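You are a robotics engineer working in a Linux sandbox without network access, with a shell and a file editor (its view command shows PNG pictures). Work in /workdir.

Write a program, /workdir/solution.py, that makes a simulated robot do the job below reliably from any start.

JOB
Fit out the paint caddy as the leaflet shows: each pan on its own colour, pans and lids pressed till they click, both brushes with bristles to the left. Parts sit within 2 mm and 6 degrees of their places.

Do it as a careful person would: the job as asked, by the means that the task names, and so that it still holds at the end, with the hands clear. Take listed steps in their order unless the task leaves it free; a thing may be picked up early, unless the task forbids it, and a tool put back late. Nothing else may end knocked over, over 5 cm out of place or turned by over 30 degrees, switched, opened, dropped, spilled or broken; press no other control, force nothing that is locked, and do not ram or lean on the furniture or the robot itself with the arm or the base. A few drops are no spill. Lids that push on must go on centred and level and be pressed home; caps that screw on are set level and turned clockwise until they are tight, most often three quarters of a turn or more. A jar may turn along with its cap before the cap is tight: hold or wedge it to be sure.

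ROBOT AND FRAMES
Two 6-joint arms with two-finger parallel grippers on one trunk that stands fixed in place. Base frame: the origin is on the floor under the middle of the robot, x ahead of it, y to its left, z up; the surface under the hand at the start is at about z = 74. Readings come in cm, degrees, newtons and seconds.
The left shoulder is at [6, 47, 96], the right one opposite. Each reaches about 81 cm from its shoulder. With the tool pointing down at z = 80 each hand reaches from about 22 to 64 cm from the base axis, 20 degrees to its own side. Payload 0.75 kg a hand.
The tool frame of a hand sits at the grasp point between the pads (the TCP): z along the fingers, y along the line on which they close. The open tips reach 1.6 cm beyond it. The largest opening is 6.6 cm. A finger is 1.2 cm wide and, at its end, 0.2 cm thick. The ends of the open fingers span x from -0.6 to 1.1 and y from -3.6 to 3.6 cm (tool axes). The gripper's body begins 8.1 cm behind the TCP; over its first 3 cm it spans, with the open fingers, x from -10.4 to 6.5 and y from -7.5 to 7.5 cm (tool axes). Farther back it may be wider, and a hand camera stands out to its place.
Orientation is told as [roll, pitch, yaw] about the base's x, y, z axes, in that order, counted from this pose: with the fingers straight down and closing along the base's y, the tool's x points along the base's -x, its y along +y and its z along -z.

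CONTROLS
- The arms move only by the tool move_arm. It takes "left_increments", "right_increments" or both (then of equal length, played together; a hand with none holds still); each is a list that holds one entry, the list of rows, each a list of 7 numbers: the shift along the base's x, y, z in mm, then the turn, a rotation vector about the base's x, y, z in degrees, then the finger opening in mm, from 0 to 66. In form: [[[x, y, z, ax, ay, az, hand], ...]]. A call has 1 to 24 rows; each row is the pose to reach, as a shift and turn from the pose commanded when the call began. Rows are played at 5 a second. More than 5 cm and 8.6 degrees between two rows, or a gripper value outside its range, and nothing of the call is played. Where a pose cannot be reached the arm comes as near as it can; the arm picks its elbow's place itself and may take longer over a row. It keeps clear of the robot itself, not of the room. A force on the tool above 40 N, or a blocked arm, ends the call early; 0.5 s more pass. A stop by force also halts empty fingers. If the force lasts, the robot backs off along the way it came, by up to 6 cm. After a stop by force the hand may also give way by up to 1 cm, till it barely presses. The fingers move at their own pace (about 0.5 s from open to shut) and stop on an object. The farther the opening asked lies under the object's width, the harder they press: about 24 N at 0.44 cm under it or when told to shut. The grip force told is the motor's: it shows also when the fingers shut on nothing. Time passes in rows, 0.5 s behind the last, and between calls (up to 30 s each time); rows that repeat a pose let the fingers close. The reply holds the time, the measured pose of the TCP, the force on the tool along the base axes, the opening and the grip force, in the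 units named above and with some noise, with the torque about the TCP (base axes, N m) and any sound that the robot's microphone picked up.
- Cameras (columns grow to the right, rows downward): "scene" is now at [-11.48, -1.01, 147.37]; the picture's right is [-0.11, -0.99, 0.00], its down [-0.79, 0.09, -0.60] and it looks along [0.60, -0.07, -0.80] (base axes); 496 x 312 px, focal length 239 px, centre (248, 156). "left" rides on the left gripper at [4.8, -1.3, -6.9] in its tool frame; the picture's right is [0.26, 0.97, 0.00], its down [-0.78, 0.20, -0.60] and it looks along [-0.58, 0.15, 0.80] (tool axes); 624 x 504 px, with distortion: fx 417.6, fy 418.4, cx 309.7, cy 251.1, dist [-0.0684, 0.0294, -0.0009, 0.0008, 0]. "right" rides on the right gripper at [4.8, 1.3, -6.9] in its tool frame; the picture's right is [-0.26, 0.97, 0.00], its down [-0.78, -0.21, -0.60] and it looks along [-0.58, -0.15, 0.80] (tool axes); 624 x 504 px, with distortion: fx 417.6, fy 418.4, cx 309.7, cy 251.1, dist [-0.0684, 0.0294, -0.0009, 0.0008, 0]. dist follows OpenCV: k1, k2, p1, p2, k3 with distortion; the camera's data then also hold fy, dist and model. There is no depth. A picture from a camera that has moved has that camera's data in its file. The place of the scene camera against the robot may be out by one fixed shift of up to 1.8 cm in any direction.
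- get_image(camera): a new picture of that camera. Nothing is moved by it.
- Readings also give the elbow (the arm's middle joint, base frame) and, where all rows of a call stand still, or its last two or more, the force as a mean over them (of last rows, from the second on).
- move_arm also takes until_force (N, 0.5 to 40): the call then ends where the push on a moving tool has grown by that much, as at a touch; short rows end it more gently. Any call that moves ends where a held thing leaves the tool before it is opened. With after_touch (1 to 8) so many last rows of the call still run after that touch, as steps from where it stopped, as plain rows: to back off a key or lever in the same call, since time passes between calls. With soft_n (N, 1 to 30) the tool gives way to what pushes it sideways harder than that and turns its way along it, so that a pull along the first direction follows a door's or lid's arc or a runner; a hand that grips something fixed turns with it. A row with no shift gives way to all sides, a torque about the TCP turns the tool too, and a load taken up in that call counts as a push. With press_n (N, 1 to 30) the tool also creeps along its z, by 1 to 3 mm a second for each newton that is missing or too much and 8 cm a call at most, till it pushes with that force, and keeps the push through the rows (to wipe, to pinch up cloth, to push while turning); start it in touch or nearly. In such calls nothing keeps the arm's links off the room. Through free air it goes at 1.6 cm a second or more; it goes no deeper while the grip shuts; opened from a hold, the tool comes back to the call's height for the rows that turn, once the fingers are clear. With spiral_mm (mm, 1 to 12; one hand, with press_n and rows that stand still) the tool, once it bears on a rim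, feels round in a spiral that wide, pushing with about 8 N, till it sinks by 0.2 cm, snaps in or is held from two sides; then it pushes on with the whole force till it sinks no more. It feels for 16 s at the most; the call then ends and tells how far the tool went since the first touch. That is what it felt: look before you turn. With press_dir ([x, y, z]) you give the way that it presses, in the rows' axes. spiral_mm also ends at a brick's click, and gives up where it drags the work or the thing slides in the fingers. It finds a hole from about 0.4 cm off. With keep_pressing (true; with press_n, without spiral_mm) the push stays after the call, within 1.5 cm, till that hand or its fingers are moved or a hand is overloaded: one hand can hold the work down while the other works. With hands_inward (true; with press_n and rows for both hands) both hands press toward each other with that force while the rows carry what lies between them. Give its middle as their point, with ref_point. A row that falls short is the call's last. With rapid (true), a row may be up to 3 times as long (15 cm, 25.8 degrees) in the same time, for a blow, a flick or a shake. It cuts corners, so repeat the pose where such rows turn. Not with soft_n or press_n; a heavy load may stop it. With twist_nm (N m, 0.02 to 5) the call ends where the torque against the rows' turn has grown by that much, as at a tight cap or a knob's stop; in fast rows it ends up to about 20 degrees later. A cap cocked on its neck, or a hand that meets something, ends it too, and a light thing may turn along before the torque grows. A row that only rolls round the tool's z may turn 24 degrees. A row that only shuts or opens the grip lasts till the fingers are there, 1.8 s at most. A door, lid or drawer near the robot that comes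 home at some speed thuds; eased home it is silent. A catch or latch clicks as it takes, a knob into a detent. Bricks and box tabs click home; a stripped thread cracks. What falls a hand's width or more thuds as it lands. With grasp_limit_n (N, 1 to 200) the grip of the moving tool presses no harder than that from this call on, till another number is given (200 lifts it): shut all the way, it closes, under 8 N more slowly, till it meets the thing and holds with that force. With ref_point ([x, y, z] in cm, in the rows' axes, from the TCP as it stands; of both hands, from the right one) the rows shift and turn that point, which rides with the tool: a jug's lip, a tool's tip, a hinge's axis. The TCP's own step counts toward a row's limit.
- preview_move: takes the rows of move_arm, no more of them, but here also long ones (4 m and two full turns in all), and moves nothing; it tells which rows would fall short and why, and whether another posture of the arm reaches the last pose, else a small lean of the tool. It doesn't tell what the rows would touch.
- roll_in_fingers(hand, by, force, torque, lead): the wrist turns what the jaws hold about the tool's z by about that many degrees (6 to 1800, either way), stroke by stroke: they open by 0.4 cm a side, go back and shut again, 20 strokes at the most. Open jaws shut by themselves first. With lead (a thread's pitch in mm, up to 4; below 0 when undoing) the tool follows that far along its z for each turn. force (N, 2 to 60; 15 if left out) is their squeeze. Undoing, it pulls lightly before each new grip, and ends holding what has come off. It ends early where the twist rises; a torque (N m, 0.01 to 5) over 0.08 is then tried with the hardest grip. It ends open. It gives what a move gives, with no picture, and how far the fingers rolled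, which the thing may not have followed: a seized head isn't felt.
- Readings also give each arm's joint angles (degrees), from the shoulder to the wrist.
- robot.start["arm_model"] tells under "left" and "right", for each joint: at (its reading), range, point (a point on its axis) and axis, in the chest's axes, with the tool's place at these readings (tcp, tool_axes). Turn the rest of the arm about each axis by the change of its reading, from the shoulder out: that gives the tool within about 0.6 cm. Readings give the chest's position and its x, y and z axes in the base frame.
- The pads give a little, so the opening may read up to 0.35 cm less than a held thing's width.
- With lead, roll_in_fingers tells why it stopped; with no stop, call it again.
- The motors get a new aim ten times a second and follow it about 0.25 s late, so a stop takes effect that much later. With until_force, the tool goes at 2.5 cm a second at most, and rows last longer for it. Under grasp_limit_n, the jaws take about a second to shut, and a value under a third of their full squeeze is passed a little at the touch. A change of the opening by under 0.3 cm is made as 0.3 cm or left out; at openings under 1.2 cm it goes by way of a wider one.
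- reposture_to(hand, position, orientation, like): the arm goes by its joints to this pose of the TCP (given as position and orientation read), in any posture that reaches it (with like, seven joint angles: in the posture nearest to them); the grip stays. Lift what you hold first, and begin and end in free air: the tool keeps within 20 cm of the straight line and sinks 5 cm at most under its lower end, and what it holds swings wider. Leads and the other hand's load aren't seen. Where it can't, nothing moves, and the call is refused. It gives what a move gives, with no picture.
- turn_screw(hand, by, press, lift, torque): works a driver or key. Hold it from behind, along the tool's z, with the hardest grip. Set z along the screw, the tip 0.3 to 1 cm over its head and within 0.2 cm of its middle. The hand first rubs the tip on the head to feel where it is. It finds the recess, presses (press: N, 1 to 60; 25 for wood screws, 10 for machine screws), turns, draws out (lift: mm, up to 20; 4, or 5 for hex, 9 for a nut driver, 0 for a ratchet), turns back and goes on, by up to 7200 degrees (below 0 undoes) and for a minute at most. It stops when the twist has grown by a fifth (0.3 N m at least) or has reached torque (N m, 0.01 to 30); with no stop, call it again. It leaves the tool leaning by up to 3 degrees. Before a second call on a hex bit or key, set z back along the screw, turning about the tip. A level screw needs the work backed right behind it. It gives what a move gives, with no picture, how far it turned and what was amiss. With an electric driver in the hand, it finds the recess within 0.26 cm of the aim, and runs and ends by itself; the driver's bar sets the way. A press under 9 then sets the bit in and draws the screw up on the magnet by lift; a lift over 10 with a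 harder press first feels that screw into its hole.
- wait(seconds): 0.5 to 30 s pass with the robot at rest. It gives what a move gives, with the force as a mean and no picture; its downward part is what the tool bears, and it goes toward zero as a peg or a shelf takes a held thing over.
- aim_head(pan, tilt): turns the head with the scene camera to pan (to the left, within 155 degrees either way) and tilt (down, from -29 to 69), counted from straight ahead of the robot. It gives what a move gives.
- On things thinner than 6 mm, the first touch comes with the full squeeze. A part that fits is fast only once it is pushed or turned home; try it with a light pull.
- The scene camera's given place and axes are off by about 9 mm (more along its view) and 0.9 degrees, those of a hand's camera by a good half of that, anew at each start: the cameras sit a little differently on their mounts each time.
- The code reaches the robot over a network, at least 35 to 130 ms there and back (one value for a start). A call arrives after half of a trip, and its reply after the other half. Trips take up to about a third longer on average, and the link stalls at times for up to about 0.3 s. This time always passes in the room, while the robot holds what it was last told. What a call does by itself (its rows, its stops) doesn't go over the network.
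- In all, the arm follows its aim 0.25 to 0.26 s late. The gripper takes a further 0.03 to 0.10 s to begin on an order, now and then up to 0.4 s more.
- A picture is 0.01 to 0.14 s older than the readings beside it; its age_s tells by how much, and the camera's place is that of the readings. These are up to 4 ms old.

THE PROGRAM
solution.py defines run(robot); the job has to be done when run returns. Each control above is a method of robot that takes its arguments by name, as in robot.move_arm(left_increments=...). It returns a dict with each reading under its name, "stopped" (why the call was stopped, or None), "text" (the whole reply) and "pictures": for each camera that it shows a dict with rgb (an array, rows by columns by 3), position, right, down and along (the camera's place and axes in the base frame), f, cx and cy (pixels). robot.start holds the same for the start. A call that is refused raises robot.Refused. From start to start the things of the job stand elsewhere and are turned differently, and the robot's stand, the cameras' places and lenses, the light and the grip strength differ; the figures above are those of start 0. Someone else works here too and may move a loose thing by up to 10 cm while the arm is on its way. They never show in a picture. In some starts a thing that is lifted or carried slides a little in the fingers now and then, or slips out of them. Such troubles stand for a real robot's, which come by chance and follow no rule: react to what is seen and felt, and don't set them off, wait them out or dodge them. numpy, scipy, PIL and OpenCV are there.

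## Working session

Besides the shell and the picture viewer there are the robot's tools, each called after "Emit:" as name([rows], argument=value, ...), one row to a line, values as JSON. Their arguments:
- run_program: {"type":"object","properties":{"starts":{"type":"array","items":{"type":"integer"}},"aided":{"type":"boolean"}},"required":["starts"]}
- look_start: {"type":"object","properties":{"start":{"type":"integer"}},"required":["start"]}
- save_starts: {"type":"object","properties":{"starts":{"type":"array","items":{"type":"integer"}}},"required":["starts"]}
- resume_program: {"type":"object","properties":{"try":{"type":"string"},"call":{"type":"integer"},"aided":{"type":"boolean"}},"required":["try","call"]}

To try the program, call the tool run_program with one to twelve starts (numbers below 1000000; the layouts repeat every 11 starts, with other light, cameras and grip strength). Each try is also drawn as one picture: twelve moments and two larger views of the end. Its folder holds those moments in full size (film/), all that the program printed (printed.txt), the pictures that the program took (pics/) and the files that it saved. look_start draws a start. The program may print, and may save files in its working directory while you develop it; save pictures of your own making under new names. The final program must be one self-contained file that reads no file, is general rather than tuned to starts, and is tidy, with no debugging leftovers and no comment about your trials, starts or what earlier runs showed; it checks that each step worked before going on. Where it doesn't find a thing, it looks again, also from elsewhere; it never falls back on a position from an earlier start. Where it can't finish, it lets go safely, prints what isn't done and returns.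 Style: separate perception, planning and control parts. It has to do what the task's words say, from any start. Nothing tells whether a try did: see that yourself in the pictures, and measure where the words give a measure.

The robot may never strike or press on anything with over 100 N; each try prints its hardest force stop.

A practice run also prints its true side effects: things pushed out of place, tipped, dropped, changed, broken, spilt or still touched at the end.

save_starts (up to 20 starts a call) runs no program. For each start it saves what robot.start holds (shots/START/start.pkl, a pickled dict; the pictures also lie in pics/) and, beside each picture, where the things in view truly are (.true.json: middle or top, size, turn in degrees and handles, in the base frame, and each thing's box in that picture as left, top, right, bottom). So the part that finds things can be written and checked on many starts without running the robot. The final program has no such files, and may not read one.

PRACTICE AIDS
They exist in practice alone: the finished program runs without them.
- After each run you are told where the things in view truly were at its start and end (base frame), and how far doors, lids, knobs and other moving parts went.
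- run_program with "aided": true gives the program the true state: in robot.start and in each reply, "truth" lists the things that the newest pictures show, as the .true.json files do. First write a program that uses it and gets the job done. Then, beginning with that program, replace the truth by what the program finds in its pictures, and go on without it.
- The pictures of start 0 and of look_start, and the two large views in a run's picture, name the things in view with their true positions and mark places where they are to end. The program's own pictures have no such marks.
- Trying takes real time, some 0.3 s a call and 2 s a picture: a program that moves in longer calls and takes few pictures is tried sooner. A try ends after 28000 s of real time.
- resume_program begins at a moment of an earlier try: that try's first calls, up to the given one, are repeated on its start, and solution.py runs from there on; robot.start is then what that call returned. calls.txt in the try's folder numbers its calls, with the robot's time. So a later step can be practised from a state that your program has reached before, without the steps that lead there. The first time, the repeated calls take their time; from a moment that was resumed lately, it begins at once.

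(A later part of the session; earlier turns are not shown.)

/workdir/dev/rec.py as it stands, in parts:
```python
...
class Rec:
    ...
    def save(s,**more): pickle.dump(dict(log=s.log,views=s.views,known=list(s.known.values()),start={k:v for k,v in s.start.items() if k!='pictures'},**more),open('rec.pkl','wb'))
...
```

```bash
cd /workdir && awk '$2>680 && $2<900' runs/035_start111/calls.txt | tr '\n' ';' | cut -c1-3500; echo; ls runs/035_start111/pics/*_right.png | tail -45 | xargs -n1 basename | tr '\n' ' '; cat src/b_shapes.py
```

```text
397 681.7 s move_arm;398 681.8 s get_image;399 684.8 s move_arm;400 684.8 s get_image;401 687.6 s move_arm;402 687.7 s get_image;403 693.5 s move_arm;404 693.6 s get_image;405 697.6 s move_arm;406 697.7 s get_image;407 701.5 s move_arm;408 701.5 s get_image;409 706.4 s move_arm;410 706.5 s get_image;411 711.2 s move_arm;412 711.3 s get_image;413 716.0 s move_arm;414 717.6 s move_arm;415 719.5 s move_arm;416 720.5 s move_arm;417 721.5 s move_arm;418 723.0 s move_arm;419 724.4 s move_arm;420 727.2 s move_arm;421 727.3 s get_image;422 729.8 s move_arm;423 729.8 s get_image;424 732.8 s move_arm;425 732.9 s get_image;426 735.7 s move_arm;427 735.7 s get_image;428 738.8 s move_arm;429 738.9 s get_image;430 744.0 s move_arm;431 744.1 s get_image;432 747.0 s move_arm;433 748.6 s move_arm;434 750.7 s move_arm;435 751.7 s move_arm;436 752.7 s move_arm;437 754.2 s move_arm;438 755.6 s move_arm;439 758.2 s move_arm;440 758.2 s get_image;441 760.9 s move_arm;442 760.9 s get_image;443 763.9 s move_arm;444 764.0 s get_image;445 766.8 s move_arm;446 766.8 s get_image;447 770.1 s move_arm;448 770.1 s get_image;449 773.1 s move_arm;450 773.1 s get_image;451 777.7 s move_arm;452 777.8 s get_image;453 781.3 s move_arm;454 782.8 s move_arm;455 785.0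 s move_arm;456 786.0 s move_arm;457 786.9 s move_arm;458 788.7 s move_arm;459 790.1 s move_arm;460 794.3 s move_arm;461 794.3 s get_image;462 797.1 s move_arm;463 797.2 s get_image;464 800.3 s move_arm;465 800.4 s get_image;466 803.2 s move_arm;467 803.2 s get_image;468 809.1 s move_arm;469 809.1 s get_image;470 812.0 s move_arm;471 812.1 s get_image;472 815.8 s move_arm;473 815.9 s get_image;474 821.1 s move_arm;475 822.7 s move_arm;476 824.6 s move_arm;477 825.6 s move_arm;478 826.6 s move_arm;479 828.3 s move_arm;480 829.7 s move_arm;481 834.5 s move_arm;482 834.6 s get_image;483 837.0 s move_arm;484 837.1 s get_image;485 840.3 s move_arm;486 840.4 s get_image;487 843.4 s move_arm;488 843.5 s get_image;489 849.7 s move_arm;490 849.7 s get_image;491 854.9 s move_arm;492 855.0 s get_image;493 858.9 s move_arm;494 860.5 s move_arm;495 862.4 s move_arm;496 863.4 s move_arm;497 864.4 s move_arm;498 865.5 s move_arm;499 867.3 s move_arm;500 868.6 s move_arm;501 870.5 s move_arm;502 870.5 s get_image;503 873.1 s move_arm;504 873.2 s get_image;505 876.2 s move_arm;506 876.3 s get_image;507 879.3 s move_arm;508 879.3 s get_image;509 883.7 s move_arm;510 883.8 s get_image;511 886.4 s move_arm;512 888.0 s move_arm;513 890.2 s move_arm;514 891.1 s move_arm;515 892.1 s move_arm;516 894.0 s move_arm;517 895.3 s move_arm;518 897.5 s move_arm;519 897.6 s get_image;

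519_right.png 521_right.png 523_right.png 533_right.png 535_right.png 537_right.png 539_right.png 541_right.png 543_right.png 554_right.png 556_right.png 558_right.png 560_right.png 562_right.png 571_right.png 573_right.png 575_right.png 577_right.png 580_right.png 582_right.png 584_right.png 586_right.png 588_right.png 590_right.png 592_right.png 594_right.png 596_right.png 613_right.png 618_right.png 627_right.png 632_right.png 637_right.png 646_right.png 648_right.png 654_right.png 660_right.png 666_right.png 672_right.png 676_right.png 683_right.png 685_right.png 687_right.png 689_right.png 691_right.png 693_right.png # ======================================================================================
# Shapes of the things
# ======================================================================================

TABLE_Z = 74.0
BOARD = np.array([15.6, 9.25])          # half sizes; the caddy's frame lies in its top face
BOARD_THICK = 1.8
CADDY_Z = TABLE_Z + BOARD_THICK
RECESS = 0.5                            # depth of slots and wells
SLOT = np.array([1.04, 1.63])
LABEL = np.array([0.81, 1.39])
WELL_RADIUS = 2.04
PAN = np.array([1.0, 1.6])
PAN_HEIGHT = 1.5
PAINT = np.array([0.9, 1.5])
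PAN_BAND = (0.53, 1.29)
COLOURS = ["white", "yellow", "orange", "red", "pink", "purple", "blue", "teal", "green", "gold", "brown", "black"]
SLOTS = {name: np.array([-13.3 + 2.9 * (i % 6), 5.95 if i < 6 else -0.05]) for i, name in enumerate(COLOURS)}
ROUND = {"dish": (1.97, 1.78, 1.69), "cup": (1.99, 3.58, 1.7), "lid": (2.33, 1.1, 0)}   # radius, height, bore
HANDLE = ([-7.2, -3.3, 0.5, 0.55, 2.35], [0.36, 0.55, 0.55, 0.39, 0.39])                # places and radii
FERRULE = (2.34, 5.34)
RACK_Z = TABLE_Z + 2.0                  # the height of a brush's axis on its rack
RACK_RISE = 1.42                        # how much higher that is than on the table
CLIPS = [(-5.5, -4.65), (-5.5, -7.65)]
CLIP_BOX = np.array([(-0.7, -1.05, 0), (0.7, 1.05, 1.35)])
WELLS = {"dish": [(6.4, -1.75), (12.2, -1.75)], "cup": [(6.4, 5.75), (12.2, 5.75)]}
LID_DEPTH = 0.8
LEAFLET = (42.0, 29.7, 30.0)            # width, height, backward lean

# Colours as they show when the table top shows as "table".
PALETTE = dict(
    table=(170, 170, 170), wood=(112, 72, 52), wall=(62, 40, 30), floor=(150, 152, 160), rim=(190, 195, 210),
    white=(195, 200, 220), yellow=(198, 172, 24), orange=(188, 101, 34), red=(152, 32, 37), pink=(188, 111, 158),
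    purple=(82, 46, 138), blue=(40, 64, 170), teal=(37, 125, 147), green=(58, 116, 60), gold=(148, 122, 56),
    brown=(86, 55, 46), black=(30, 31, 35), side=(140, 142, 152), shade=(150, 140, 125),
    dish=(200, 203, 220), cup=(110, 112, 120), lid=(42, 90, 165), brush=(145, 30, 36), steel=(150, 150, 155),
    bristle=(125, 78, 50), dull=(75, 66, 56), dim=(110, 100, 85))
SHADOW = np.array([0.68, 0.63, 0.54])   # what a full shadow leaves of red, green and blue
DARK_LEVEL = 15.0
BLOOM = 0.002                           # how far a pan's bright rim seems to spread, for each cm it is away


@dataclass(frozen=True, eq=False)
class Place:
    """Where a part belongs: its pose in the caddy's frame, how deep it goes in, and the arm that puts it there."""
    kind: str
    pose: np.ndarray
    depth: float
    side: str

    @property
    def buried(self):
        return RECESS + 0.1 if self.pose[2, 3] < 0 else -1.0

    @property
    def clicks(self):
        return self.kind in COLOURS or self.kind == "lid"

    @property
    def base(self):
        """The place of the part that this one sits on, if any."""
        return next((other for other in PLACES if self.kind == "lid" and other.kind == "cup"
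                     and np.allclose(other.pose[:2, 3], self.pose[:2, 3])), None)

    @property
    def box(self):
        return np.sort(carry(self.pose, body_of(self.kind)), axis=0) + [[-0.08], [0.08]]


PLACES = ([Place(colour, flat_pose(*SLOTS[colour], -RECESS, 0), RECESS, "left") for colour in COLOURS]
          + [Place(kind, flat_pose(*well, -RECESS, 180), RECESS, "right") for kind in WELLS for well in WELLS[kind]]
          + [Place("lid", flat_pose(*well, ROUND["cup"][1] - RECESS - LID_DEPTH, 180), LID_DEPTH, "right") for well in WELLS["cup"]]
          + [Place("brush", flat_pose(*clip, 1.05, 180), 0.85, "right") for clip in CLIPS])


def body_of(kind):
    """The lowest and the highest corner of the box round a part, in its own frame."""
    if kind == "brush":
        return np.array([(-7.5, -0.55, -0.55), (7.5, 0.55, 0.55)])
    half, height = ((ROUND[kind][0],) * 2, ROUND[kind][1]) if kind in ROUND else (PAN, PAN_HEIGHT)
    return np.array([(-half[0], -half[1], 0), (*half, height)])


def hull_of(kind):
    """Points that span a part's body."""
    if kind not in ROUND:
        return box_corners(*body_of(kind))
    ring = ROUND[kind][0] * heading(np.arange(12) * 30.0)
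    return np.r_[ring, ring + ROUND[kind][1] * UP]


def tone(colour):
    return np.log(np.asarray(PALETTE[colour] if isinstance(colour, str) else colour, np.float32) + DARK_LEVEL)


@dataclass
class Edges:
    """Points on a thing's edges, with the way along and across each and the step in tone across it (0: any step)."""
    points: np.ndarray
    along: np.ndarray
    across: np.ndarray
    step: np.ndarray

    def where(self, keep):
        return Edges(self.points[keep], self.along[keep], self.across[keep], self.step[keep])

    def moved(self, t):
        return Edges(carry(t, self.points), self.along @ t[:3, :3].T, self.across @ t[:3, :3].T, self.step)

    def response(self, steps):
        """How strongly steps in tone, a row of them for each point, show its edge; and how strongly they should."""
        size = np.linalg.norm(self.step, axis=1)
        return (np.where(size[:, None] > 0, np.einsum("ijk,ik->ij", steps, unit(self.step)), np.linalg.norm(steps, axis=2)),
                np.where(size > 0, np.minimum(size, 0.9), 0.35))

    def facing(self, eye):
        """How far the eye stands out to the outer side of each level edge, for each cm of its height."""
        sight = eye - self.points
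        return (sight * self.across).sum(1) / np.maximum(sight[:, 2], 0.1)


def joined(parts):
    return Edges(*(np.concatenate([getattr(p, name) for p in parts]) for name in ("points", "along", "across", "step")))


def make_edges(points, along, across, inner, outer):
    points = np.asarray(points, float)
    step = 0 if outer is None else tone(outer) - tone(inner)
    return Edges(points, *(np.broadcast_to(np.asarray(v, float), points.shape) for v in (along, across, step)))


def line_edges(start, end, across, inner, outer, spacing):
    start, end = np.array(start, float), np.array(end, float)
    count = max(2, int(np.linalg.norm(end - start) / spacing) + 1)
    return make_edges(np.linspace(start, end, count), unit(end - start), across, inner, outer)


def rectangle_edges(middle, half, z, inner, outer, spacing=0.3, corner=0.15):
    sides = []
    for out in np.array([(1, 0, 0), (-1, 0, 0), (0, 1, 0), (0, -1, 0)], float):
        centre = np.r_[middle, z] + out * np.r_[half, 0]
        run = np.cross(UP, out) * np.r_[half - corner, 0]
        sides.append(line_edges(centre - run, centre + run, out, inner, outer, spacing))
    return joined(sides)


def circle_edges(middle, radius, z, inner, outer, count=48):
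    out = heading(np.arange(count) * 360.0 / count)
    return make_edges(np.r_[middle, z] + radius * out, np.cross(UP, out), out, inner, outer)


def hidden_by_boxes(points, eye, boxes):
    """Which lines of sight from the points to the eye pass through one of the (low, high) boxes."""
    hidden = np.zeros(len(points), bool)
    sight = eye - points + 1e-9
    for low, high in boxes:
        a, b = (np.asarray(low) - points) / sight, (np.asarray(high) - points) / sight
        enter, leave = np.minimum(a, b).max(1), np.maximum(a, b).min(1)
        hidden |= (enter < leave) & (leave > 0) & (enter < 1)
    return hidden


def grid(middle, half, z, count):
    x, y = np.meshgrid(np.linspace(-half[0], half[0], count[0]), np.linspace(-half[1], half[1], count[1]))
    return np.c_[x.ravel() + middle[0], y.ravel() + middle[1], np.full(x.size, z)]


def pan_edges(colour, eye, ground):
    """The borders of a pan's paint, of its top and of the band round its sides."""
    top = rectangle_edges((0, 0), PAN, PAN_HEIGHT, "rim", ground, 0.2)
    parts = [top.where(top.facing(eye) < 0)]
    if colour == "white":
        brink = rectangle_edges((0, 0), PAN, PAN_HEIGHT, "rim", "side", 0.2)
        foot = rectangle_edges((0, 0), PAN, 0, "side", None if ground is None else "shade", 0.2)
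        return joined(parts + [brink.where(brink.facing(eye) >= 0), foot.where(foot.facing(eye) > 0.25)])
    parts = [rectangle_edges((0, 0), PAINT - BLOOM * (np.linalg.norm(eye) - 10), PAN_HEIGHT, colour, "rim", 0.2, 0.2)]
    for z, way in zip(PAN_BAND, (-1, 1)):
        ring = rectangle_edges((0, 0), PAN, z, colour, "rim", 0.25)
        ring = ring.where(ring.facing(eye) > 0.25)
        parts.append(Edges(ring.points, ring.along, ring.across * 0 + way * UP, ring.step))
    return joined(parts)


def held_white_edges(eye):
    """The edges of the white pan that show between the fingers, where its top lies in shade and its near side is bright."""
    near = np.sign(eye[0])
    crossing = [(1, 0.18, "side", "dull"), (1, PAN_HEIGHT, "side", "rim"), (0.8, PAN_HEIGHT, "side", "rim"), (-1, PAN_HEIGHT, "rim", None)]
    parts = [line_edges((near * x, -1.45, z), (near * x, 1.45, z), (near * np.sign(x), 0, 0), *tones, 0.2) for x, z, *tones in crossing]
    return joined(parts + [line_edges((near, y, 0.3), (near, y, 1.4), (0, y, 0), "rim", "black", 0.07) for y in (-1.62, 1.62)])


def round_edges(kind, eye, ground):
    """The outline of a cup, dish or lid, and the borders of an open rim."""
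    radius, height, bore = ROUND[kind]
    ground = {"cup": None, "lid": ground and "dim"}.get(kind, ground)
    top = circle_edges((0, 0), radius, height, kind, ground)
    foot = circle_edges((0, 0), radius, 0, kind, ground if kind == "lid" else None)
    parts = [top.where(top.facing(eye) < 0), foot.where(foot.facing(eye) > 0.05)]
    if np.hypot(*eye[:2]) > radius + 0.25 * eye[2]:
        for way in (-1, 1):
            out = heading(np.degrees(np.arctan2(eye[1], eye[0]) + way * np.arccos(radius / np.hypot(*eye[:2]))))
            parts.append(line_edges(radius * out + 0.2 * UP, radius * out + (height - 0.2) * UP, out,
                                    kind, ground if kind == "lid" else None, 0.4))
    if bore:
        shade = "side" if kind == "dish" else None
        brink, mouth = circle_edges((0, 0), radius, height, kind, shade), circle_edges((0, 0), bore, height, kind, shade)
        parts += [brink.where(brink.facing(eye) > 0.05), Edges(mouth.points, mouth.along, -mouth.across, mouth.step)]
    return joined(parts)


def brush_edges(eye):
    """The outline of a brush's handle and the ends of its ferrule; the bristles point along x."""
    xs = np.r_[np.arange(-7.0, 0.3, 0.25), np.arange(0.9, 2.2, 0.25)]
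    radii = np.interp(xs, *HANDLE)
    toward = unit(eye * [0, 1, 1])
    side = np.cross(toward, (1, 0, 0))
    sine = radii / np.linalg.norm(eye[1:])
    parts = [make_edges(np.outer(xs, (1, 0, 0)) + radii[:, None] * (np.outer(sine, toward) + way * side),
                        (1, 0, 0), way * side, "brush", "dull") for way in (-1, 1)]
    angles = np.radians(np.linspace(-50, 50, 7))[:, None]
    out, around = np.cos(angles) * toward + np.sin(angles) * side, np.cos(angles) * side - np.sin(angles) * toward
    parts += [make_edges((FERRULE[0], 0, 0) + 0.4 * out, around, (1, 0, 0), "brush", "steel"),
              make_edges((FERRULE[1], 0, 0) + 0.4 * out, around, (1, 0, 0), "steel", "bristle")]
    return joined(parts)


def part_shape(kind, ground="table", buried=-1.0, held=False):
    """The function that gives a part's edges, above the height to which it is buried, as seen from an eye.

    A part's frame lies in its underside, a brush's in its middle.
    """
    def shape(eye):
        if kind == "brush":
            return brush_edges(eye)
        if kind == "white" and held:
            edges = held_white_edges(eye)
        else:
            edges = (round_edges if kind in ROUND else pan_edges)(kind, eye, ground)
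        return edges.where(edges.points[:, 2] > buried)
    return shape


def landmark_edges(place, eye):
    """The edges of a seated part that tell where the caddy is."""
    if place.kind in ("dish", "lid"):
        edges = round_edges(place.kind, carry(inverse(place.pose), eye), None)
        return [edges.where(edges.points[:, 2] == ROUND[place.kind][1]).moved(place.pose)]
    if place.kind in COLOURS[1:]:
        return [rectangle_edges((0, 0), PAINT, PAN_HEIGHT, place.kind, "rim").moved(place.pose)]
    return []


def caddy_edges(eye, filled=()):
    """The caddy's edges that show from the eye, with parts in these places."""
    rim = rectangle_edges((0, 0), BOARD, 0, "wood", "table", 0.5, 0.3)
    foot = rectangle_edges((0, 0), BOARD, -BOARD_THICK, "wall", "table", 0.7, 0.3)
    parts = [rim.where(rim.facing(eye) < -0.03), foot.where(foot.facing(eye) > 0.1)]
    for colour, middle in SLOTS.items():
        if any(place.kind == colour for place in filled):
            continue
        floor = [rectangle_edges(middle, SLOT, -RECESS, "floor", "wall")]
        if colour != "white":
            floor.append(rectangle_edges(middle, LABEL, -RECESS, colour, "floor", corner=0.3))
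        floor = joined(floor)
        passing = floor.points + (eye - floor.points) * RECESS / (eye[2] + RECESS)
        parts.append(floor.where((np.abs(passing[:, :2] - middle) - SLOT).max(1) < -0.08))
        near = rectangle_edges(middle, SLOT, 0, "floor", "wood")
        far = rectangle_edges(middle, SLOT, 0, "wall", "wood")
        over_label = rectangle_edges(middle, SLOT, 0, colour, "wood", corner=0.6)
        slant = near.facing(eye) * RECESS
        parts += [near.where((slant > 0.01) & (slant < 0.14)), far.where(slant < -0.15)]
        if colour not in ("brown", "orange"):
            parts.append(over_label.where(over_label.facing(eye) * RECESS > 0.3))
    for middle in WELLS["dish"] + WELLS["cup"]:
        lip = circle_edges(middle, WELL_RADIUS, 0, "wall", "wood")
        bottom = circle_edges(middle, WELL_RADIUS, -RECESS, "wood", "wall")
        parts += [lip.where(lip.facing(eye) < -0.25), bottom.where(bottom.facing(eye) < -0.25)]
    owned = [(None, joined(parts))] + [(place, edges) for place in filled for edges in landmark_edges(place, eye)]
    return joined([edges.where(~hidden_by_boxes(edges.points, eye, [place.box for place in filled if place is not owner]))
                   for owner, edges in owned])


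def caddy_patches(filled=()):
    """Points inside the caddy's coloured areas and round it, and their tones."""
    seated = [place.kind for place in filled]
    patches = [(grid(SLOTS[c], LABEL * 0.6, PAN_HEIGHT - RECESS if c in seated else -RECESS, (3, 4)), c) for c in COLOURS]
    patches += [(grid((-6, y), (8.5, 0), 0, (20, 1)), "wood") for y in (2.95, -3.0)]
    patches += [(grid((9.3, 0), (5.5, 8), 0, (6, 8)), "wood"),
                (rectangle_edges((0, 0), BOARD - 0.5, 0, "wood", "wood", 1.0).points, "wood"),
                (rectangle_edges((0, 0), BOARD + 1.0, -BOARD_THICK / 2, "wood", "wood", 1.0).points, "table")]
    return coloured(patches)


def coloured(patches):
    return (np.concatenate([points for points, _ in patches]),
            np.concatenate([np.tile(tone(colour), (len(points), 1)) for points, colour in patches]))


def finger_hulls(opening):
    """Convex bodies, in the tool's frame, that hold the fingers."""
    blade = [(x, y, 1.6) for x in (-0.1, 0.9) for y in (0, 0.2)] + \
            [(x, y, -4.6) for x in (-1.35, 2.45) for y in (0, 1.75)]
    root = box_corners((-1.35, 0.05, -6.0), (2.75, 2.0, -4.6))
    return [(np.array(body) + (0, opening / 2, 0)) * (1, side, 1) for side in (-1, 1) for body in (blade, root)]


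def hand_points(opening):
    """Points all over the fingers and the front of the gripper's body, in the tool's frame."""
    points = [grid((-1.95, 0), (8.45, 7.5), z, (9, 8)) for z in (-8.1, -11.1)] + [grid((4.8, 0), (1.7, 3.0), -6.0, (2, 4))]
    for z in (1.6, 1.0, 0.3, -0.5, -1.5, -2.5, -3.5, -4.6, -6.0):
        back, front, thick = (np.interp(z, (-4.6, 1.6), ends) for ends in ((-1.35, -0.15), (2.45, 0.9), (1.75, 0.2)))
        points += [grid(((back + front) / 2, side * (opening + thick) / 2), ((front - back) / 2, thick / 2), z, (3, 2))
                   for side in (-1, 1)]
    return np.concatenate(points)
```

```bash
cd /workdir && cat src/e_parts.py src/c_view.py
```

```text
# ======================================================================================
# Perception: the loose parts
# ======================================================================================

CELL = 0.125
PLAN_Z = TABLE_Z + PAN_HEIGHT
ON_TABLE = [1.0, 1.0, 0.04, 0.02, 0.02, 20]
ANYHOW = [1.0, 1.0, 1.0, 15, 15, 20]
SIGHT_RANGE = 60.0
LEAST_SHARE = {"cup": 0.5, "dish": 0.52, "lid": 0.55, "white": 0.6, "brush": 0.55}                # 0.7 for the rest
LEAST_SHARE_PLACED = {"cup": 0.64, "dish": 0.58, "lid": 0.73, "white": 0.62, "brush": 0.45}    # 0.85 for the rest


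@dataclass(eq=False)
class Part:
    """A loose part: a pan's colour or another kind, its pose, how well it fitted and from how far it was seen.

    A perched one has fallen on the caddy or on another part.
    """
    kind: str
    pose: np.ndarray
    share: float = 1.0
    distance: float = 0.0
    perched: bool = False

    @property
    def place(self):
        return self.pose[:3, 3]

    @property
    def top(self):
        return carry(self.pose, body_of(self.kind)[1] * UP)

    def resembles(self, other):
        return self.kind == other.kind or {self.kind, other.kind} == {"cup", "dish"}

    def overlaps(self, other):
        return (np.linalg.norm((self.place - other.place)[:2]) < sum(1.9 if p.kind in ROUND else 1.0 for p in (self, other))
                and (self.perched == other.perched or self.resembles(other)))


class Plan:
    """A part of a picture, redrawn as if seen from straight above, with the strength of its edges in 18 directions."""
    PAD = 28

    def __init__(self, view, low, high):
        self.view, self.low = view, np.asarray(low, float) - self.PAD * CELL
        count = ((np.asarray(high) - low) / CELL).astype(int) + 2 * self.PAD + 1
        points = self.points(np.stack(np.meshgrid(*map(np.arange, count), indexing="ij"), -1))
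        pixels = view.project(points)
        nearest = np.linalg.norm(points - view.eye, axis=2).min()
        blurred = cv2.GaussianBlur(view.rgb, (0, 0), max(0.6, 0.45 * CELL * view.focal[0] / nearest))
        self.tones = np.log(view.sample(blurred, pixels) + DARK_LEVEL)
        self.clear = cv2.erode(view.shows(pixels).astype(np.uint8), np.ones((3, 3))) > 0
        dx, dy = (cv2.Sobel(self.tones, -1, *order) / 4 for order in ((0, 1), (1, 0)))
        xx, xy, yy = ((a * b).sum(2) for a, b in ((dx, dx), (dx, dy), (dy, dy)))
        sizes = [np.sqrt(np.abs(c * c * xx + 2 * c * s * xy + s * s * yy))
                 for c, s, _ in heading(np.arange(18) * 10.0).astype(np.float32)]
        rises = [np.maximum(sizes[k] - 1.5 * sizes[k - 9], 0) * self.clear for k in range(18)]
        self.edges = [rise / (rise + 0.04) for rise in rises]

    def points(self, cells):
        cells = np.asarray(cells, float)
        return np.concatenate([self.low + CELL * cells, np.full(cells.shape[:-1] + (1,), PLAN_Z)], -1)

    def at_height(self, cells, z):
        eye = self.view.eye
        return eye + (self.points(cells) - eye) * (eye[2] - z) / (eye[2] - PLAN_Z)

    def match(self, outline, z):
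        """For each cell, how well the edges of a level outline at height z show with its middle there."""
        scale = (self.view.eye[2] - PLAN_Z) / (self.view.eye[2] - z)
        cells = np.clip((outline.points[:, :2] * scale / CELL).round().astype(int), -self.PAD, self.PAD) + self.PAD
        ways = (np.degrees(np.arctan2(outline.across[:, 1], outline.across[:, 0])) / 10).round().astype(int) % 18
        rows, columns = np.array(self.clear.shape) - 2 * self.PAD
        score = np.zeros((rows, columns), np.float32)
        for (i, j), way in zip(cells, ways):
            score += self.edges[way][i:i + rows, j:j + columns]
        return np.pad(score / len(cells), self.PAD)


def peaks_of(score, least, apart):
    size = 2 * int(apart / CELL) + 1
    cells = np.argwhere((score >= cv2.dilate(score, np.ones((size, size)))) & (score > least))
    return cells[np.argsort(-score[tuple(cells.T)])]


def tone_at(view, points):
    """The middling tone at those of the points that show, or None if few do."""
    pixels = view.project(points)
    pixels = pixels[view.shows(pixels)]
    if len(pixels) < 0.5 * len(points):
        return None
    return np.median(np.log(view.sample(view.smooth, pixels) + DARK_LEVEL), axis=0)


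def colour_miss(view, seen, name):
    """How far a tone lies from what a colour looks like in shade, in light or with a sheen on it."""
    colour = np.array(PALETTE[name], float)
    shaded = colour * SHADOW ** np.linspace(0, 1.5, 7)[:, None]
    shiny = (colour ** 2.2 + np.linspace(0, 0.48, 7)[:, None] ** 2.2 * np.array(PALETTE["white"]) ** 2.2) ** (1 / 2.2)
    miss = seen - np.log(view.shown(np.r_[shaded, shiny]) + DARK_LEVEL)
    return np.min(np.linalg.norm(chroma(miss), axis=1) + 0.5 * np.maximum(np.abs(miss.mean(1)) - 0.08, 0))


def paint_colour(view, pan):
    """The colour of the paint in a pan at this pose, if it shows plainly."""
    seen = tone_at(view, carry(pan, grid((0, 0), PAINT * 0.7, PAN_HEIGHT, (4, 6))))
    if seen is None:
        return None
    miss, colour = min((colour_miss(view, seen, colour), colour) for colour in COLOURS)
    return colour if miss < 0.28 else None


def table_share(view, points):
    """The share of the points, among those that show, that look like the table top in light or shade."""
    pixels = view.project(points)
    pixels = pixels[view.shows(pixels)]
    if len(pixels) < 5:
        return 0.0
    red, green, blue = np.log(view.sample(view.smooth, pixels) + DARK_LEVEL).T - tone("table")[:, None]
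    warmth = red - blue
    return np.mean((warmth > -0.04) & (warmth < 0.1 - 0.5 * np.minimum(green, -0.1))
                   & (np.abs(green - 0.6 * red - 0.4 * blue) < 0.06))


def pan_guesses(plan, base=TABLE_Z, least=0.52):
    top = rectangle_edges((0, 0), (PAN + PAINT) / 2, 0, "rim", None, 0.3, 0.25)
    scores = np.array([plan.match(top.moved(flat_pose(0, 0, 0, yaw)), base + PAN_HEIGHT) for yaw in range(0, 180, 10)])
    for i, j in peaks_of(scores.max(0), least, 0.7):
        guess = flat_pose(*plan.at_height((i, j), base + PAN_HEIGHT)[:2], base, 10 * scores[:, i, j].argmax())
        colour = paint_colour(plan.view, guess)
        if colour and (colour != "white" or scores[:, i, j].max() > 1.3 * least):
            yield colour, guess


def round_guesses(plan, base=TABLE_Z, least=0.48):
    for kind, (radius, height, bore) in ROUND.items():
        rim = joined([circle_edges((0, 0), r, 0, kind, None, 36) for r in (radius, bore) if r])
        for cell in peaks_of(plan.match(rim, base + height), least, 0.6):
            guess = flat_pose(*plan.at_height(cell, base + height)[:2], base, 0)
            seen = tone_at(plan.view, carry(guess, grid((0, 0), (1.1, 1.1), height, (5, 5))))
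            if seen is not None and (likeness(seen, tone("lid")) > 0.1 if kind == "lid" else np.linalg.norm(chroma(seen)) < 0.25):
                yield kind, guess


def redness(tones):
    red, green, blue = np.moveaxis(tones, -1, 0)
    return red - green - np.maximum(green - blue, 0)


def brush_guesses(plan, base=TABLE_Z + RACK_RISE, least=0.4):
    _, labels, boxes, _ = cv2.connectedComponentsWithStats(((redness(plan.tones) > least) & plan.clear).astype(np.uint8))
    for label in np.flatnonzero(boxes[1:, 4] * CELL ** 2 > 3) + 1:
        points = plan.at_height(np.argwhere(labels == label), base + RACK_Z - RACK_RISE - TABLE_Z)
        middle = points.mean(0)
        axis, side, _ = np.linalg.svd(points - middle, full_matrices=False)[2]
        if not 4 < np.ptp(points @ axis) < 12 or np.std(points @ side) > 0.55:
            continue
        for way in (axis, -axis):
            place = middle + way * (((points - middle) @ way).max() - FERRULE[0])
            guess = flat_pose(*place, np.degrees(np.arctan2(way[1], way[0])))
            steel, hair = (tone_at(plan.view, carry(guess, grid((x, 0), (0.4, 0.15), 0.1, (5, 3)))) for x in (4.4, 6.2))
            if steel is not None and hair is not None and hair[0] - hair[2] > max(0.35, steel[0] - steel[2] + 0.25):
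                yield "brush", guess


def fit_part(view, kind, guess):
    """The part at about this pose, if its edges show there and the table shows round it."""
    place = guess[:3, 3]
    ring = place + np.concatenate([heading(np.arange(24) * 15.0) * r for r in ((8, 9) if kind == "brush" else (3.3, 4.0))])
    if table_share(view, ring + UP) < 0.5:
        return None
    distance = np.linalg.norm(view.eye - place)
    reach = int(np.clip((240 if kind == "brush" else 85) / distance, 3, 14))
    onward = unit((place - view.eye) * (1, 1, 0))
    fit = best_fit(view, part_shape(kind), [shifted(guess, onward * d) for d in (0, 0.2, -0.2, 0.4)], ON_TABLE,
                   (reach, (reach + 2) // 2, 3, 2))
    level = flat_pose(*fit.pose[:2, 3], place[2], yaw_of(fit.pose))
    return Part(kind, level, fit.share, distance) if fit.share > LEAST_SHARE.get(kind, 0.7) else None


def fit_brush(view, kind, guess):
    """The brush at about this pose on its rack or, if only the table shows beside it and it fits better so, on the table."""
    racked = fit_part(view, kind, guess)
    sides = [tone_at(view, carry(guess, grid((-1, y), (3, 0.25), 0, (12, 3)))) for y in (-1.5, 1.5)]
    if any(side is not None and side[0] - side[2] > 0.42 for side in sides):
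        return racked
    sight = carry(guess, (FERRULE[0], 0, 0)) - view.eye
    lying = fit_part(view, kind, shifted(guess, sight * RACK_RISE / -sight[2]))
    return lying if lying and (not racked or lying.share > racked.share + 0.05) else racked


def find_parts(view, caddy, around=None, within=SIGHT_RANGE):
    """The parts that the view shows standing on the table or lying on the rack, near the point given or anywhere."""
    points = table_points(*WORK_AREA, 1.5)
    near = np.linalg.norm((points - (view.eye if around is None else around))[:, :2], axis=1) < within
    points = points[near & in_sight(view, points)]
    if not len(points):
        return []
    plan = Plan(view, points[:, :2].min(0) - 1, points[:, :2].max(0) + 1)
    found = [(fit_brush if kind == "brush" else fit_part)(view, kind, guess)
             for kind, guess in (*pan_guesses(plan), *round_guesses(plan), *brush_guesses(plan))
             if off_caddy(caddy, guess[:3, 3]) > 0 and in_sight(view, guess[None, :3, 3])[0]]
    parts = []
    for part in sorted(filter(None, found), key=lambda part: -part.share):
        if not any(part.overlaps(other) for other in parts):
            parts.append(part)
    return parts


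def find_perched(view, kind, around, caddy, others):
    """The part of this kind, none of the others, that fits best near a point, however high it rests and if it leans; or None."""
    plan = Plan(view, around[:2] - 12, around[:2] + 12)
    guesser = brush_guesses if kind == "brush" else round_guesses if kind in ROUND else pan_guesses
    top = body_of(kind)[1] * UP
    leans = [np.eye(4)] + [pose(top, turn(20 * axis)) @ pose(-top) for axis in heading(np.arange(6) * 60.0)]

    def possible(part):
        ground = TABLE_Z if off_caddy(caddy, part.place) > 0 else CADDY_Z - RECESS
        return (ground - 0.5 < part.place[2] < TABLE_Z + 4.5 and tilt_of(part.pose) < 45
                and not any(part.resembles(other) and np.linalg.norm(part.top - other.top) < 1.5 for other in others))

    found = []
    for base in TABLE_Z + np.arange(5):
        for guess in (guess for name, guess in guesser(plan, base, 0.4) if name == kind and possible(Part(kind, guess))):
            fit = best_fit(view, part_shape(kind, None), [guess @ lean for lean in leans], ANYHOW, (10, 7, 5, 3, 2))
            found.append(Part(kind, fit.pose, fit.share, np.linalg.norm(view.eye - guess[:3, 3]), True))
    found = [part for part in found if part.share > LEAST_SHARE_PLACED.get(kind, 0.85) and possible(part)]
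    return max(found, key=lambda part: part.share, default=None)


def settled(view, caddy, part):
    """The perched part as one on the table, if it lies off the caddy and fits about as well so."""
    rest = TABLE_Z - body_of(part.kind)[0, 2]
    low = part.place[2] < rest + 0.5
    if off_caddy(caddy, part.place) == 0 or (part.kind == "brush" and not low):
        return part
    sight = part.place - view.eye
    lying = fit_part(view, part.kind, flat_pose(*(part.place + sight * (rest - part.place[2]) / sight[2]), yaw_of(part.pose)))
    return lying if lying and lying.share > part.share - (0.15 if low else 0.08) else part


def fit_held(view, kind, held, buried):
    """The pose, in the tool's frame, of the part that the fingers hold about there."""
    own = view.unmasked().seen_from(inverse(view.tool) @ view.pose)
    middle = body_of(kind).mean(0)
    starts = [held] + [shifted(held, (x, 0, z)) for x, z in ((0.2, 0), (-0.2, 0), (0, 0.25), (0, -0.25), (0.45, 0), (-0.45, 0))]
    starts += [shifted(held, (0, 0, z)) for z in (0.5, 0.75, 1.0, 1.3)]
    starts += [held @ pose(middle, turn([0, angle, 0])) @ pose(-middle) for angle in (10, -10, 20, -20, 35, -35, 50, -50)]
    return best_fit(own, part_shape(kind, None, buried, True), starts, [0.4, 0.3, 0.3, 1, 8, 1], (12, 8, 5, 3, 2), held, 0.85)


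def brush_shift(view, brush):
    """How far along its axis a brush lies from this pose, told by where its red handle ends; None if that does not show."""
    xs = np.arange(-2.4, 2.4, 0.02)
    toward = unit(carry(inverse(brush), view.eye) * [0, 1, 1])
    angles = np.radians(np.linspace(-55, 55, 11))[:, None]
    out = np.cos(angles) * toward + np.sin(angles) * np.cross(toward, (1, 0, 0))
    pixels = view.project(carry(brush, np.outer(FERRULE[0] + xs, (1, 0, 0)) + HANDLE[1][-1] * out[:, None]))
    red = np.median(redness(np.log(view.sample(view.smooth, pixels) + DARK_LEVEL)), axis=0)
    drops = np.convolve(red, np.r_[-np.linspace(0, 1, 20), np.linspace(1, 0, 20)] / 10, "valid")
    inside = view.unmasked().shows(pixels).all(0)[20:-19]
    best = np.argmax(drops * inside)
    return xs[best + 19] + 0.01 if drops[best] * inside[best] > 0.28 else None


def fit_placed(view, caddy, place):
    """The pose, from its place on, of the part that lies about there, or None."""
    own = view.seen_from(inverse(caddy @ place.pose) @ view.pose)
    if place.kind == "brush":
        shift = brush_shift(own, np.eye(4))
        if shift is None:
            return None
        starts, prior = [pose((shift, 0, 0))], [0.003, 0.2, 0.01, 0.01, 0.05, 2]
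    else:
        starts = [np.eye(4)] + [pose((*way[:2], z)) for z in (0, 0.4) for way in 0.3 * heading(np.arange(4) * 90.0)]
        prior = [0.4, 0.4, 0.3, 3, 3, 3]
    fit = best_fit(own, part_shape(place.kind, None, place.buried), starts, prior, (10, 7, 5, 3, 2), starts[0], 0.88)
    return fit.pose if fit.share > LEAST_SHARE_PLACED.get(place.kind, 0.85) and -0.4 < fit.pose[2, 3] < 1.2 else None


def off_caddy(caddy, points):
    """How far the points lie outside the board's outline."""
    return np.linalg.norm(np.maximum(np.abs(carry(inverse(caddy), points)[..., :2]) - BOARD, 0), axis=-1)


def in_sight(view, points):
    """Which points lie in the picture, near and steeply enough to tell what stands there."""
    sight = view.eye - points
    distance = np.linalg.norm(sight, axis=1)
    return (distance < SIGHT_RANGE) & (sight[:, 2] > 0.55 * distance) & view.shows(view.project(points))


# ======================================================================================
# Perception: pictures, and fitting a shape to one
# ======================================================================================

CLIPPED = 250       # the level from which a pixel tells only that there is at least so much light


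def table_colour(rgb):
    """The colour of the lit table top in a picture that shows much of it; where that clips, what it would be."""
    pixels = cv2.resize(rgb, None, fx=0.25, fy=0.25, interpolation=cv2.INTER_AREA).reshape(-1, 3).astype(float)
    red, green, blue = pixels.T + 1
    warm = (red / green < 1.4) & (green / blue < 1.55) & (green > 60)
    pale = pixels[warm & ((green > blue) | (blue > CLIPPED))]
    lit = ranked(pale if len(pale) >= 200 else pixels, 45, 85)
    unclipped = pixels[warm & (green / blue > 1.12) & (red < CLIPPED)]
    if lit.max() < CLIPPED or not len(unclipped):
        return lit
    tint = ranked(unclipped, 90, 100)
    return tint * lit[2] / tint[2]


def ranked(pixels, low, high):
    """The middling colour of the pixels whose brightness ranks between these percentiles."""
    order = np.argsort(pixels.sum(1))
    return np.median(pixels[order[len(order) * low // 100:len(order) * high // 100 + 1]], axis=0)


def chroma(tones):
    return tones - tones.mean(-1, keepdims=True)


def camera_pose(picture):
    axes = np.array([picture["right"], picture["down"], picture["along"]], float).T
    return pose(picture["position"], Rotation.from_matrix(axes).as_matrix())


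class View:
    """One picture, with its colours evened out by the table's, and the camera's lens and pose."""

    def __init__(self, picture, white):
        gain = np.float32(PALETTE["table"]) / np.float32(white)
        self.ceiling = gain * (CLIPPED if max(white) > CLIPPED else np.inf)
        self.rgb = self.shown(picture["rgb"].astype(np.float32) * gain)
        self.smooth = cv2.GaussianBlur(self.rgb, (0, 0), 0.8)
        self.pose = camera_pose(picture)
        self.focal = np.array([picture["f"], picture.get("fy", picture["f"])], float)
        self.centre = np.array([picture["cx"], picture["cy"]], float) - 0.5
        self.dist = np.array(picture.get("dist", np.zeros(5)), float)
        self.clear = np.zeros(self.rgb.shape[:2], np.uint8)
        self.clear[3:-3, 3:-3] = 1

    @property
    def eye(self):
        return self.pose[:3, 3]

    def shown(self, colours):
        """What an overexposed view makes of these colours: a channel that clips counts as bright as the brightest."""
        cut = np.minimum(colours, self.ceiling)
        return np.where(colours >= self.ceiling, cut.max(-1, keepdims=True), cut)

    def seen_from(self, camera):
        other = copy.copy(self)
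        other.pose = camera
        return other

    def unmasked(self):
        other = copy.copy(self)
        other.clear = np.pad(np.ones_like(self.clear[6:, 6:]), 3)
        return other

    def project(self, points):
        local = (np.asarray(points, float) - self.eye) @ self.pose[:3, :3]
        depth = np.maximum(local[..., 2], 0.05)
        x, y = local[..., 0] / depth, local[..., 1] / depth
        r2 = np.minimum(x * x + y * y, 1.5)
        k1, k2, p1, p2, k3 = self.dist
        gain = 1 + r2 * (k1 + r2 * (k2 + r2 * k3))
        x0, y0 = np.clip(x, -1.2, 1.2), np.clip(y, -1.2, 1.2)
        bent = np.stack([x * gain + 2 * p1 * x0 * y0 + p2 * (r2 + 2 * x0 * x0),
                         y * gain + p1 * (r2 + 2 * y0 * y0) + 2 * p2 * x0 * y0], -1)
        return bent * self.focal + self.centre

    def rays(self, pixels):
        lens = np.array([[self.focal[0], 0, self.centre[0]], [0, self.focal[1], self.centre[1]], [0, 0, 1]])
        flat = cv2.undistortPoints(np.asarray(pixels, float).reshape(-1, 1, 2), lens, self.dist).reshape(-1, 2)
        return unit(np.c_[flat, np.ones(len(flat))] @ self.pose[:3, :3].T)

    def on_level(self, pixels, z):
        rays = self.rays(pixels)
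        return self.eye + rays * ((z - self.eye[2]) / np.minimum(rays[:, 2], -1e-3))[:, None]

    def blank(self, corners, margin=7):
        """Leaves out the part of the picture that a convex body covers."""
        corners = np.asarray(corners, float)
        share = np.linspace(0, 1, 6)[:, None, None, None]
        points = (corners[None, :, None] * share + corners[None, None] * (1 - share)).reshape(-1, 3)
        points = points[(points - self.eye) @ self.pose[:3, 2] > 0.4]
        if len(points) > 2:
            hull = cv2.convexHull(self.project(points).round().astype(np.int32))
            cv2.fillConvexPoly(self.clear, hull, 0)
            cv2.polylines(self.clear, [hull], True, 0, 2 * margin + 1)

    def sample(self, image, pixels, how=cv2.INTER_LINEAR):
        pixels = np.asarray(pixels, np.float32)
        table = pixels.reshape(-1, pixels.shape[-2], 2)
        values = cv2.remap(image, table[..., 0], table[..., 1], how, borderMode=cv2.BORDER_CONSTANT)
        return values.reshape(pixels.shape[:-1] + image.shape[2:])

    def shows(self, pixels):
        return self.sample(self.clear, pixels, cv2.INTER_NEAREST) > 0


@dataclass
class Fit:
    """A thing's pose in one picture, the share that agrees of its edge points that show, their number, and the pose's covariance."""
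    pose: np.ndarray
    share: float = 0.0
    count: int = 0
    covariance: np.ndarray = None


def edge_lines(view, edges):
    """Where the edge points fall in the picture, and the way across the edge there."""
    pixels = view.project(edges.points)
    along = unit(view.project(edges.points + 0.01 * edges.along) - pixels)
    normal = np.c_[along[:, 1], -along[:, 0]]
    outward = view.project(edges.points + 0.01 * edges.across) - pixels
    return pixels, normal * np.sign((normal * outward).sum(1) + 1e-12)[:, None]


def find_edges(view, edges, pixels, normal, reach):
    """Looks across each edge for its step in tone. Gives how far off it lies, and whether there is one."""
    offsets = np.arange(-reach - 2, reach + 2.1, 0.5)
    profile = view.sample(view.smooth, pixels[:, None] + offsets[None, :, None] * normal[:, None]) + DARK_LEVEL
    level = profile.mean(1, keepdims=True)
    level = 0.5 * (level + level.mean(2, keepdims=True))
    steps, offsets = (profile[:, 5:] - profile[:, :-5]) / level, (offsets[5:] + offsets[:-5]) / 2
    rise, size = edges.response(steps)
    inner = rise[:, 1:-1]
    peaks = np.where((inner >= rise[:, :-2]) & (inner >= rise[:, 2:]), inner, 0)
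    merit = np.minimum(peaks, 0.7 * size[:, None]) * (1 - 0.45 * (offsets[1:-1] / (reach + 1)) ** 2) + 0.05 * peaks
    row, best = np.arange(len(pixels)), merit.argmax(1) + 1
    before, top, after = rise[row, best - 1], rise[row, best], rise[row, best + 1]
    offset = offsets[best] + 0.25 * np.clip((before - after) / np.minimum(before - 2 * top + after, -1e-6), -1, 1)
    return offset, peaks[row, best - 1] > np.maximum(0.2 * size, 0.04)


def fit_edges(view, shape, start, prior, reaches=(8, 6, 4, 3, 2), anchor=None):
    """Moves a shape, from the start pose on, till its edges lie on the picture's.

    shape(eye) gives the edges that show from a point in the thing's own frame. The prior tells how far
    (cm along and degrees about the base's axes) the pose may lie from the anchor, or else from the start.
    """
    anchor = start if anchor is None else anchor
    current, weight = start, np.diag(1 / np.asarray(prior, float) ** 2)
    fit = Fit(start)
    for reach in reaches:
        own = shape(carry(inverse(current), view.eye))
        if len(own.points):
            own = own.where(view.shows(view.project(carry(current, own.points))))
        if len(own.points) < 8:
            return Fit(start)
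        pixels, normal = edge_lines(view, own.moved(current))
        offset, found = find_edges(view, own, pixels, normal, reach)
        target = pixels + offset[:, None] * normal
        for _ in range(4):
            points = carry(current, own.points)
            pixels = view.project(points)
            miss = ((target - pixels) * normal).sum(1)
            slope = np.stack([((view.project(points + 0.01 * axis) - pixels) * normal).sum(1) * 100 for axis in np.eye(3)], 1)
            jacobian = np.c_[slope, np.cross(points - current[:3, 3], slope) * np.pi / 180]
            trust = found / (1 + (miss / (0.25 * reach)) ** 2) ** 2
            information = (jacobian.T * trust) @ jacobian + weight
            current = advanced(current, np.linalg.solve(
                information, (jacobian.T * trust) @ miss + weight @ gap(current, anchor)))
        agree = found & (np.abs(miss) < 1.2)
        fit = Fit(current, agree.mean(), len(agree), np.linalg.inv(information))
    return fit


def best_fit(view, shape, starts, prior, reaches, anchor=None, enough=0.92):
    best = Fit(starts[0])
    for start in starts:
        if best.share < enough:
            best = max(best, fit_edges(view, shape, start, prior, reaches, anchor), key=lambda fit: fit.share)
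    return best


def likeness(seen, wanted):
    """From 1 where the tones seen suit the one wanted, in light or shade, down to -0.6."""
    darker = (seen - wanted).mean(-1)
    off = np.linalg.norm(chroma(seen - wanted), axis=-1) + 0.4 * np.maximum(np.abs(darker + 0.25) - 0.5, 0)
    return np.clip(1 - off / (0.2 + 0.25 * np.linalg.norm(chroma(wanted))), -0.6, 1)


def match_patches(view, patches, start, span, spins=(0,), scales=(1,), stride=3):
    """The pose, within span pixels of the start, at which a thing's coloured patches suit the picture best."""
    points, wanted = patches
    small = cv2.resize(view.rgb, None, fx=1 / stride, fy=1 / stride, interpolation=cv2.INTER_AREA)
    clear = cv2.resize(view.clear, small.shape[1::-1], interpolation=cv2.INTER_NEAREST) > 0
    seen = np.log(small + DARK_LEVEL)
    kinds, which = np.unique(wanted, axis=0, return_inverse=True)
    steps = int(np.ceil(span / stride))
    gains = np.zeros((len(kinds), seen.shape[0] + 4 * steps + 2, seen.shape[1] + 4 * steps + 2), np.float32)
    pad = 2 * steps + 1
    for k, kind in enumerate(kinds):
        gains[k, pad:-pad, pad:-pad] = likeness(seen, kind) * clear
    best = (-np.inf, start)
    for spin in spins:
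        for scale in scales:
            trial = pose(view.eye + (start[:3, 3] - view.eye) * scale, turn([0, 0, spin]) @ start[:3, :3])
            cells = ((view.project(carry(trial, points)) + 0.5) / stride).astype(int) + pad
            inside = ((cells >= steps) & (cells < np.array(gains.shape[:0:-1]) - steps)).all(1)
            score = np.zeros((2 * steps + 1, 2 * steps + 1), np.float32)
            for (x, y), k in zip(cells[inside], which.ravel()[inside]):
                score += gains[k, y - steps:y + steps + 1, x - steps:x + steps + 1]
            if inside.any() and score.max() > best[0]:
                shift = (np.array(np.unravel_index(score.argmax(), score.shape))[::-1] - steps) * stride
                middle = view.project(carry(trial, points[inside]).mean(0))
                old, new = view.rays([middle, middle + shift])
                swing = turn(np.degrees(np.cross(old, new)))
                best = (score.max(), pose(view.eye + swing @ (trial[:3, 3] - view.eye), swing @ trial[:3, :3]))
    return best[1], best[0]
```

```bash
cd /workdir && python3 - <<'E'
from PIL import Image, ImageDraw
import glob,os
fs=sorted(glob.glob('runs/035_start111/pics/*_right.png'))
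fs=[f for f in fs if 445<=int(os.path.basename(f)[:3])<=545]
print([os.path.basename(f)[:3] for f in fs])
fs=fs[:20]
W,H=390,315
im=Image.new('RGB',(W*5,H*4))
for k,f in enumerate(fs):
    t=Image.open(f).convert('RGB').resize((W,H)); ImageDraw.Draw(t).text((4,4),os.path.basename(f),fill=(255,255,0)); im.paste(t,(k%5*W,k//5*H))
im.save('tmp/a.png')
E
```

```text
['445', '447', '449', '451', '453', '456', '458', '460', '469', '471', '473', '475', '478', '480', '489', '491', '493', '495', '497', '499', '502', '511', '513', '515', '517', '519', '521', '523', '533', '535', '537', '539', '541', '543']
```

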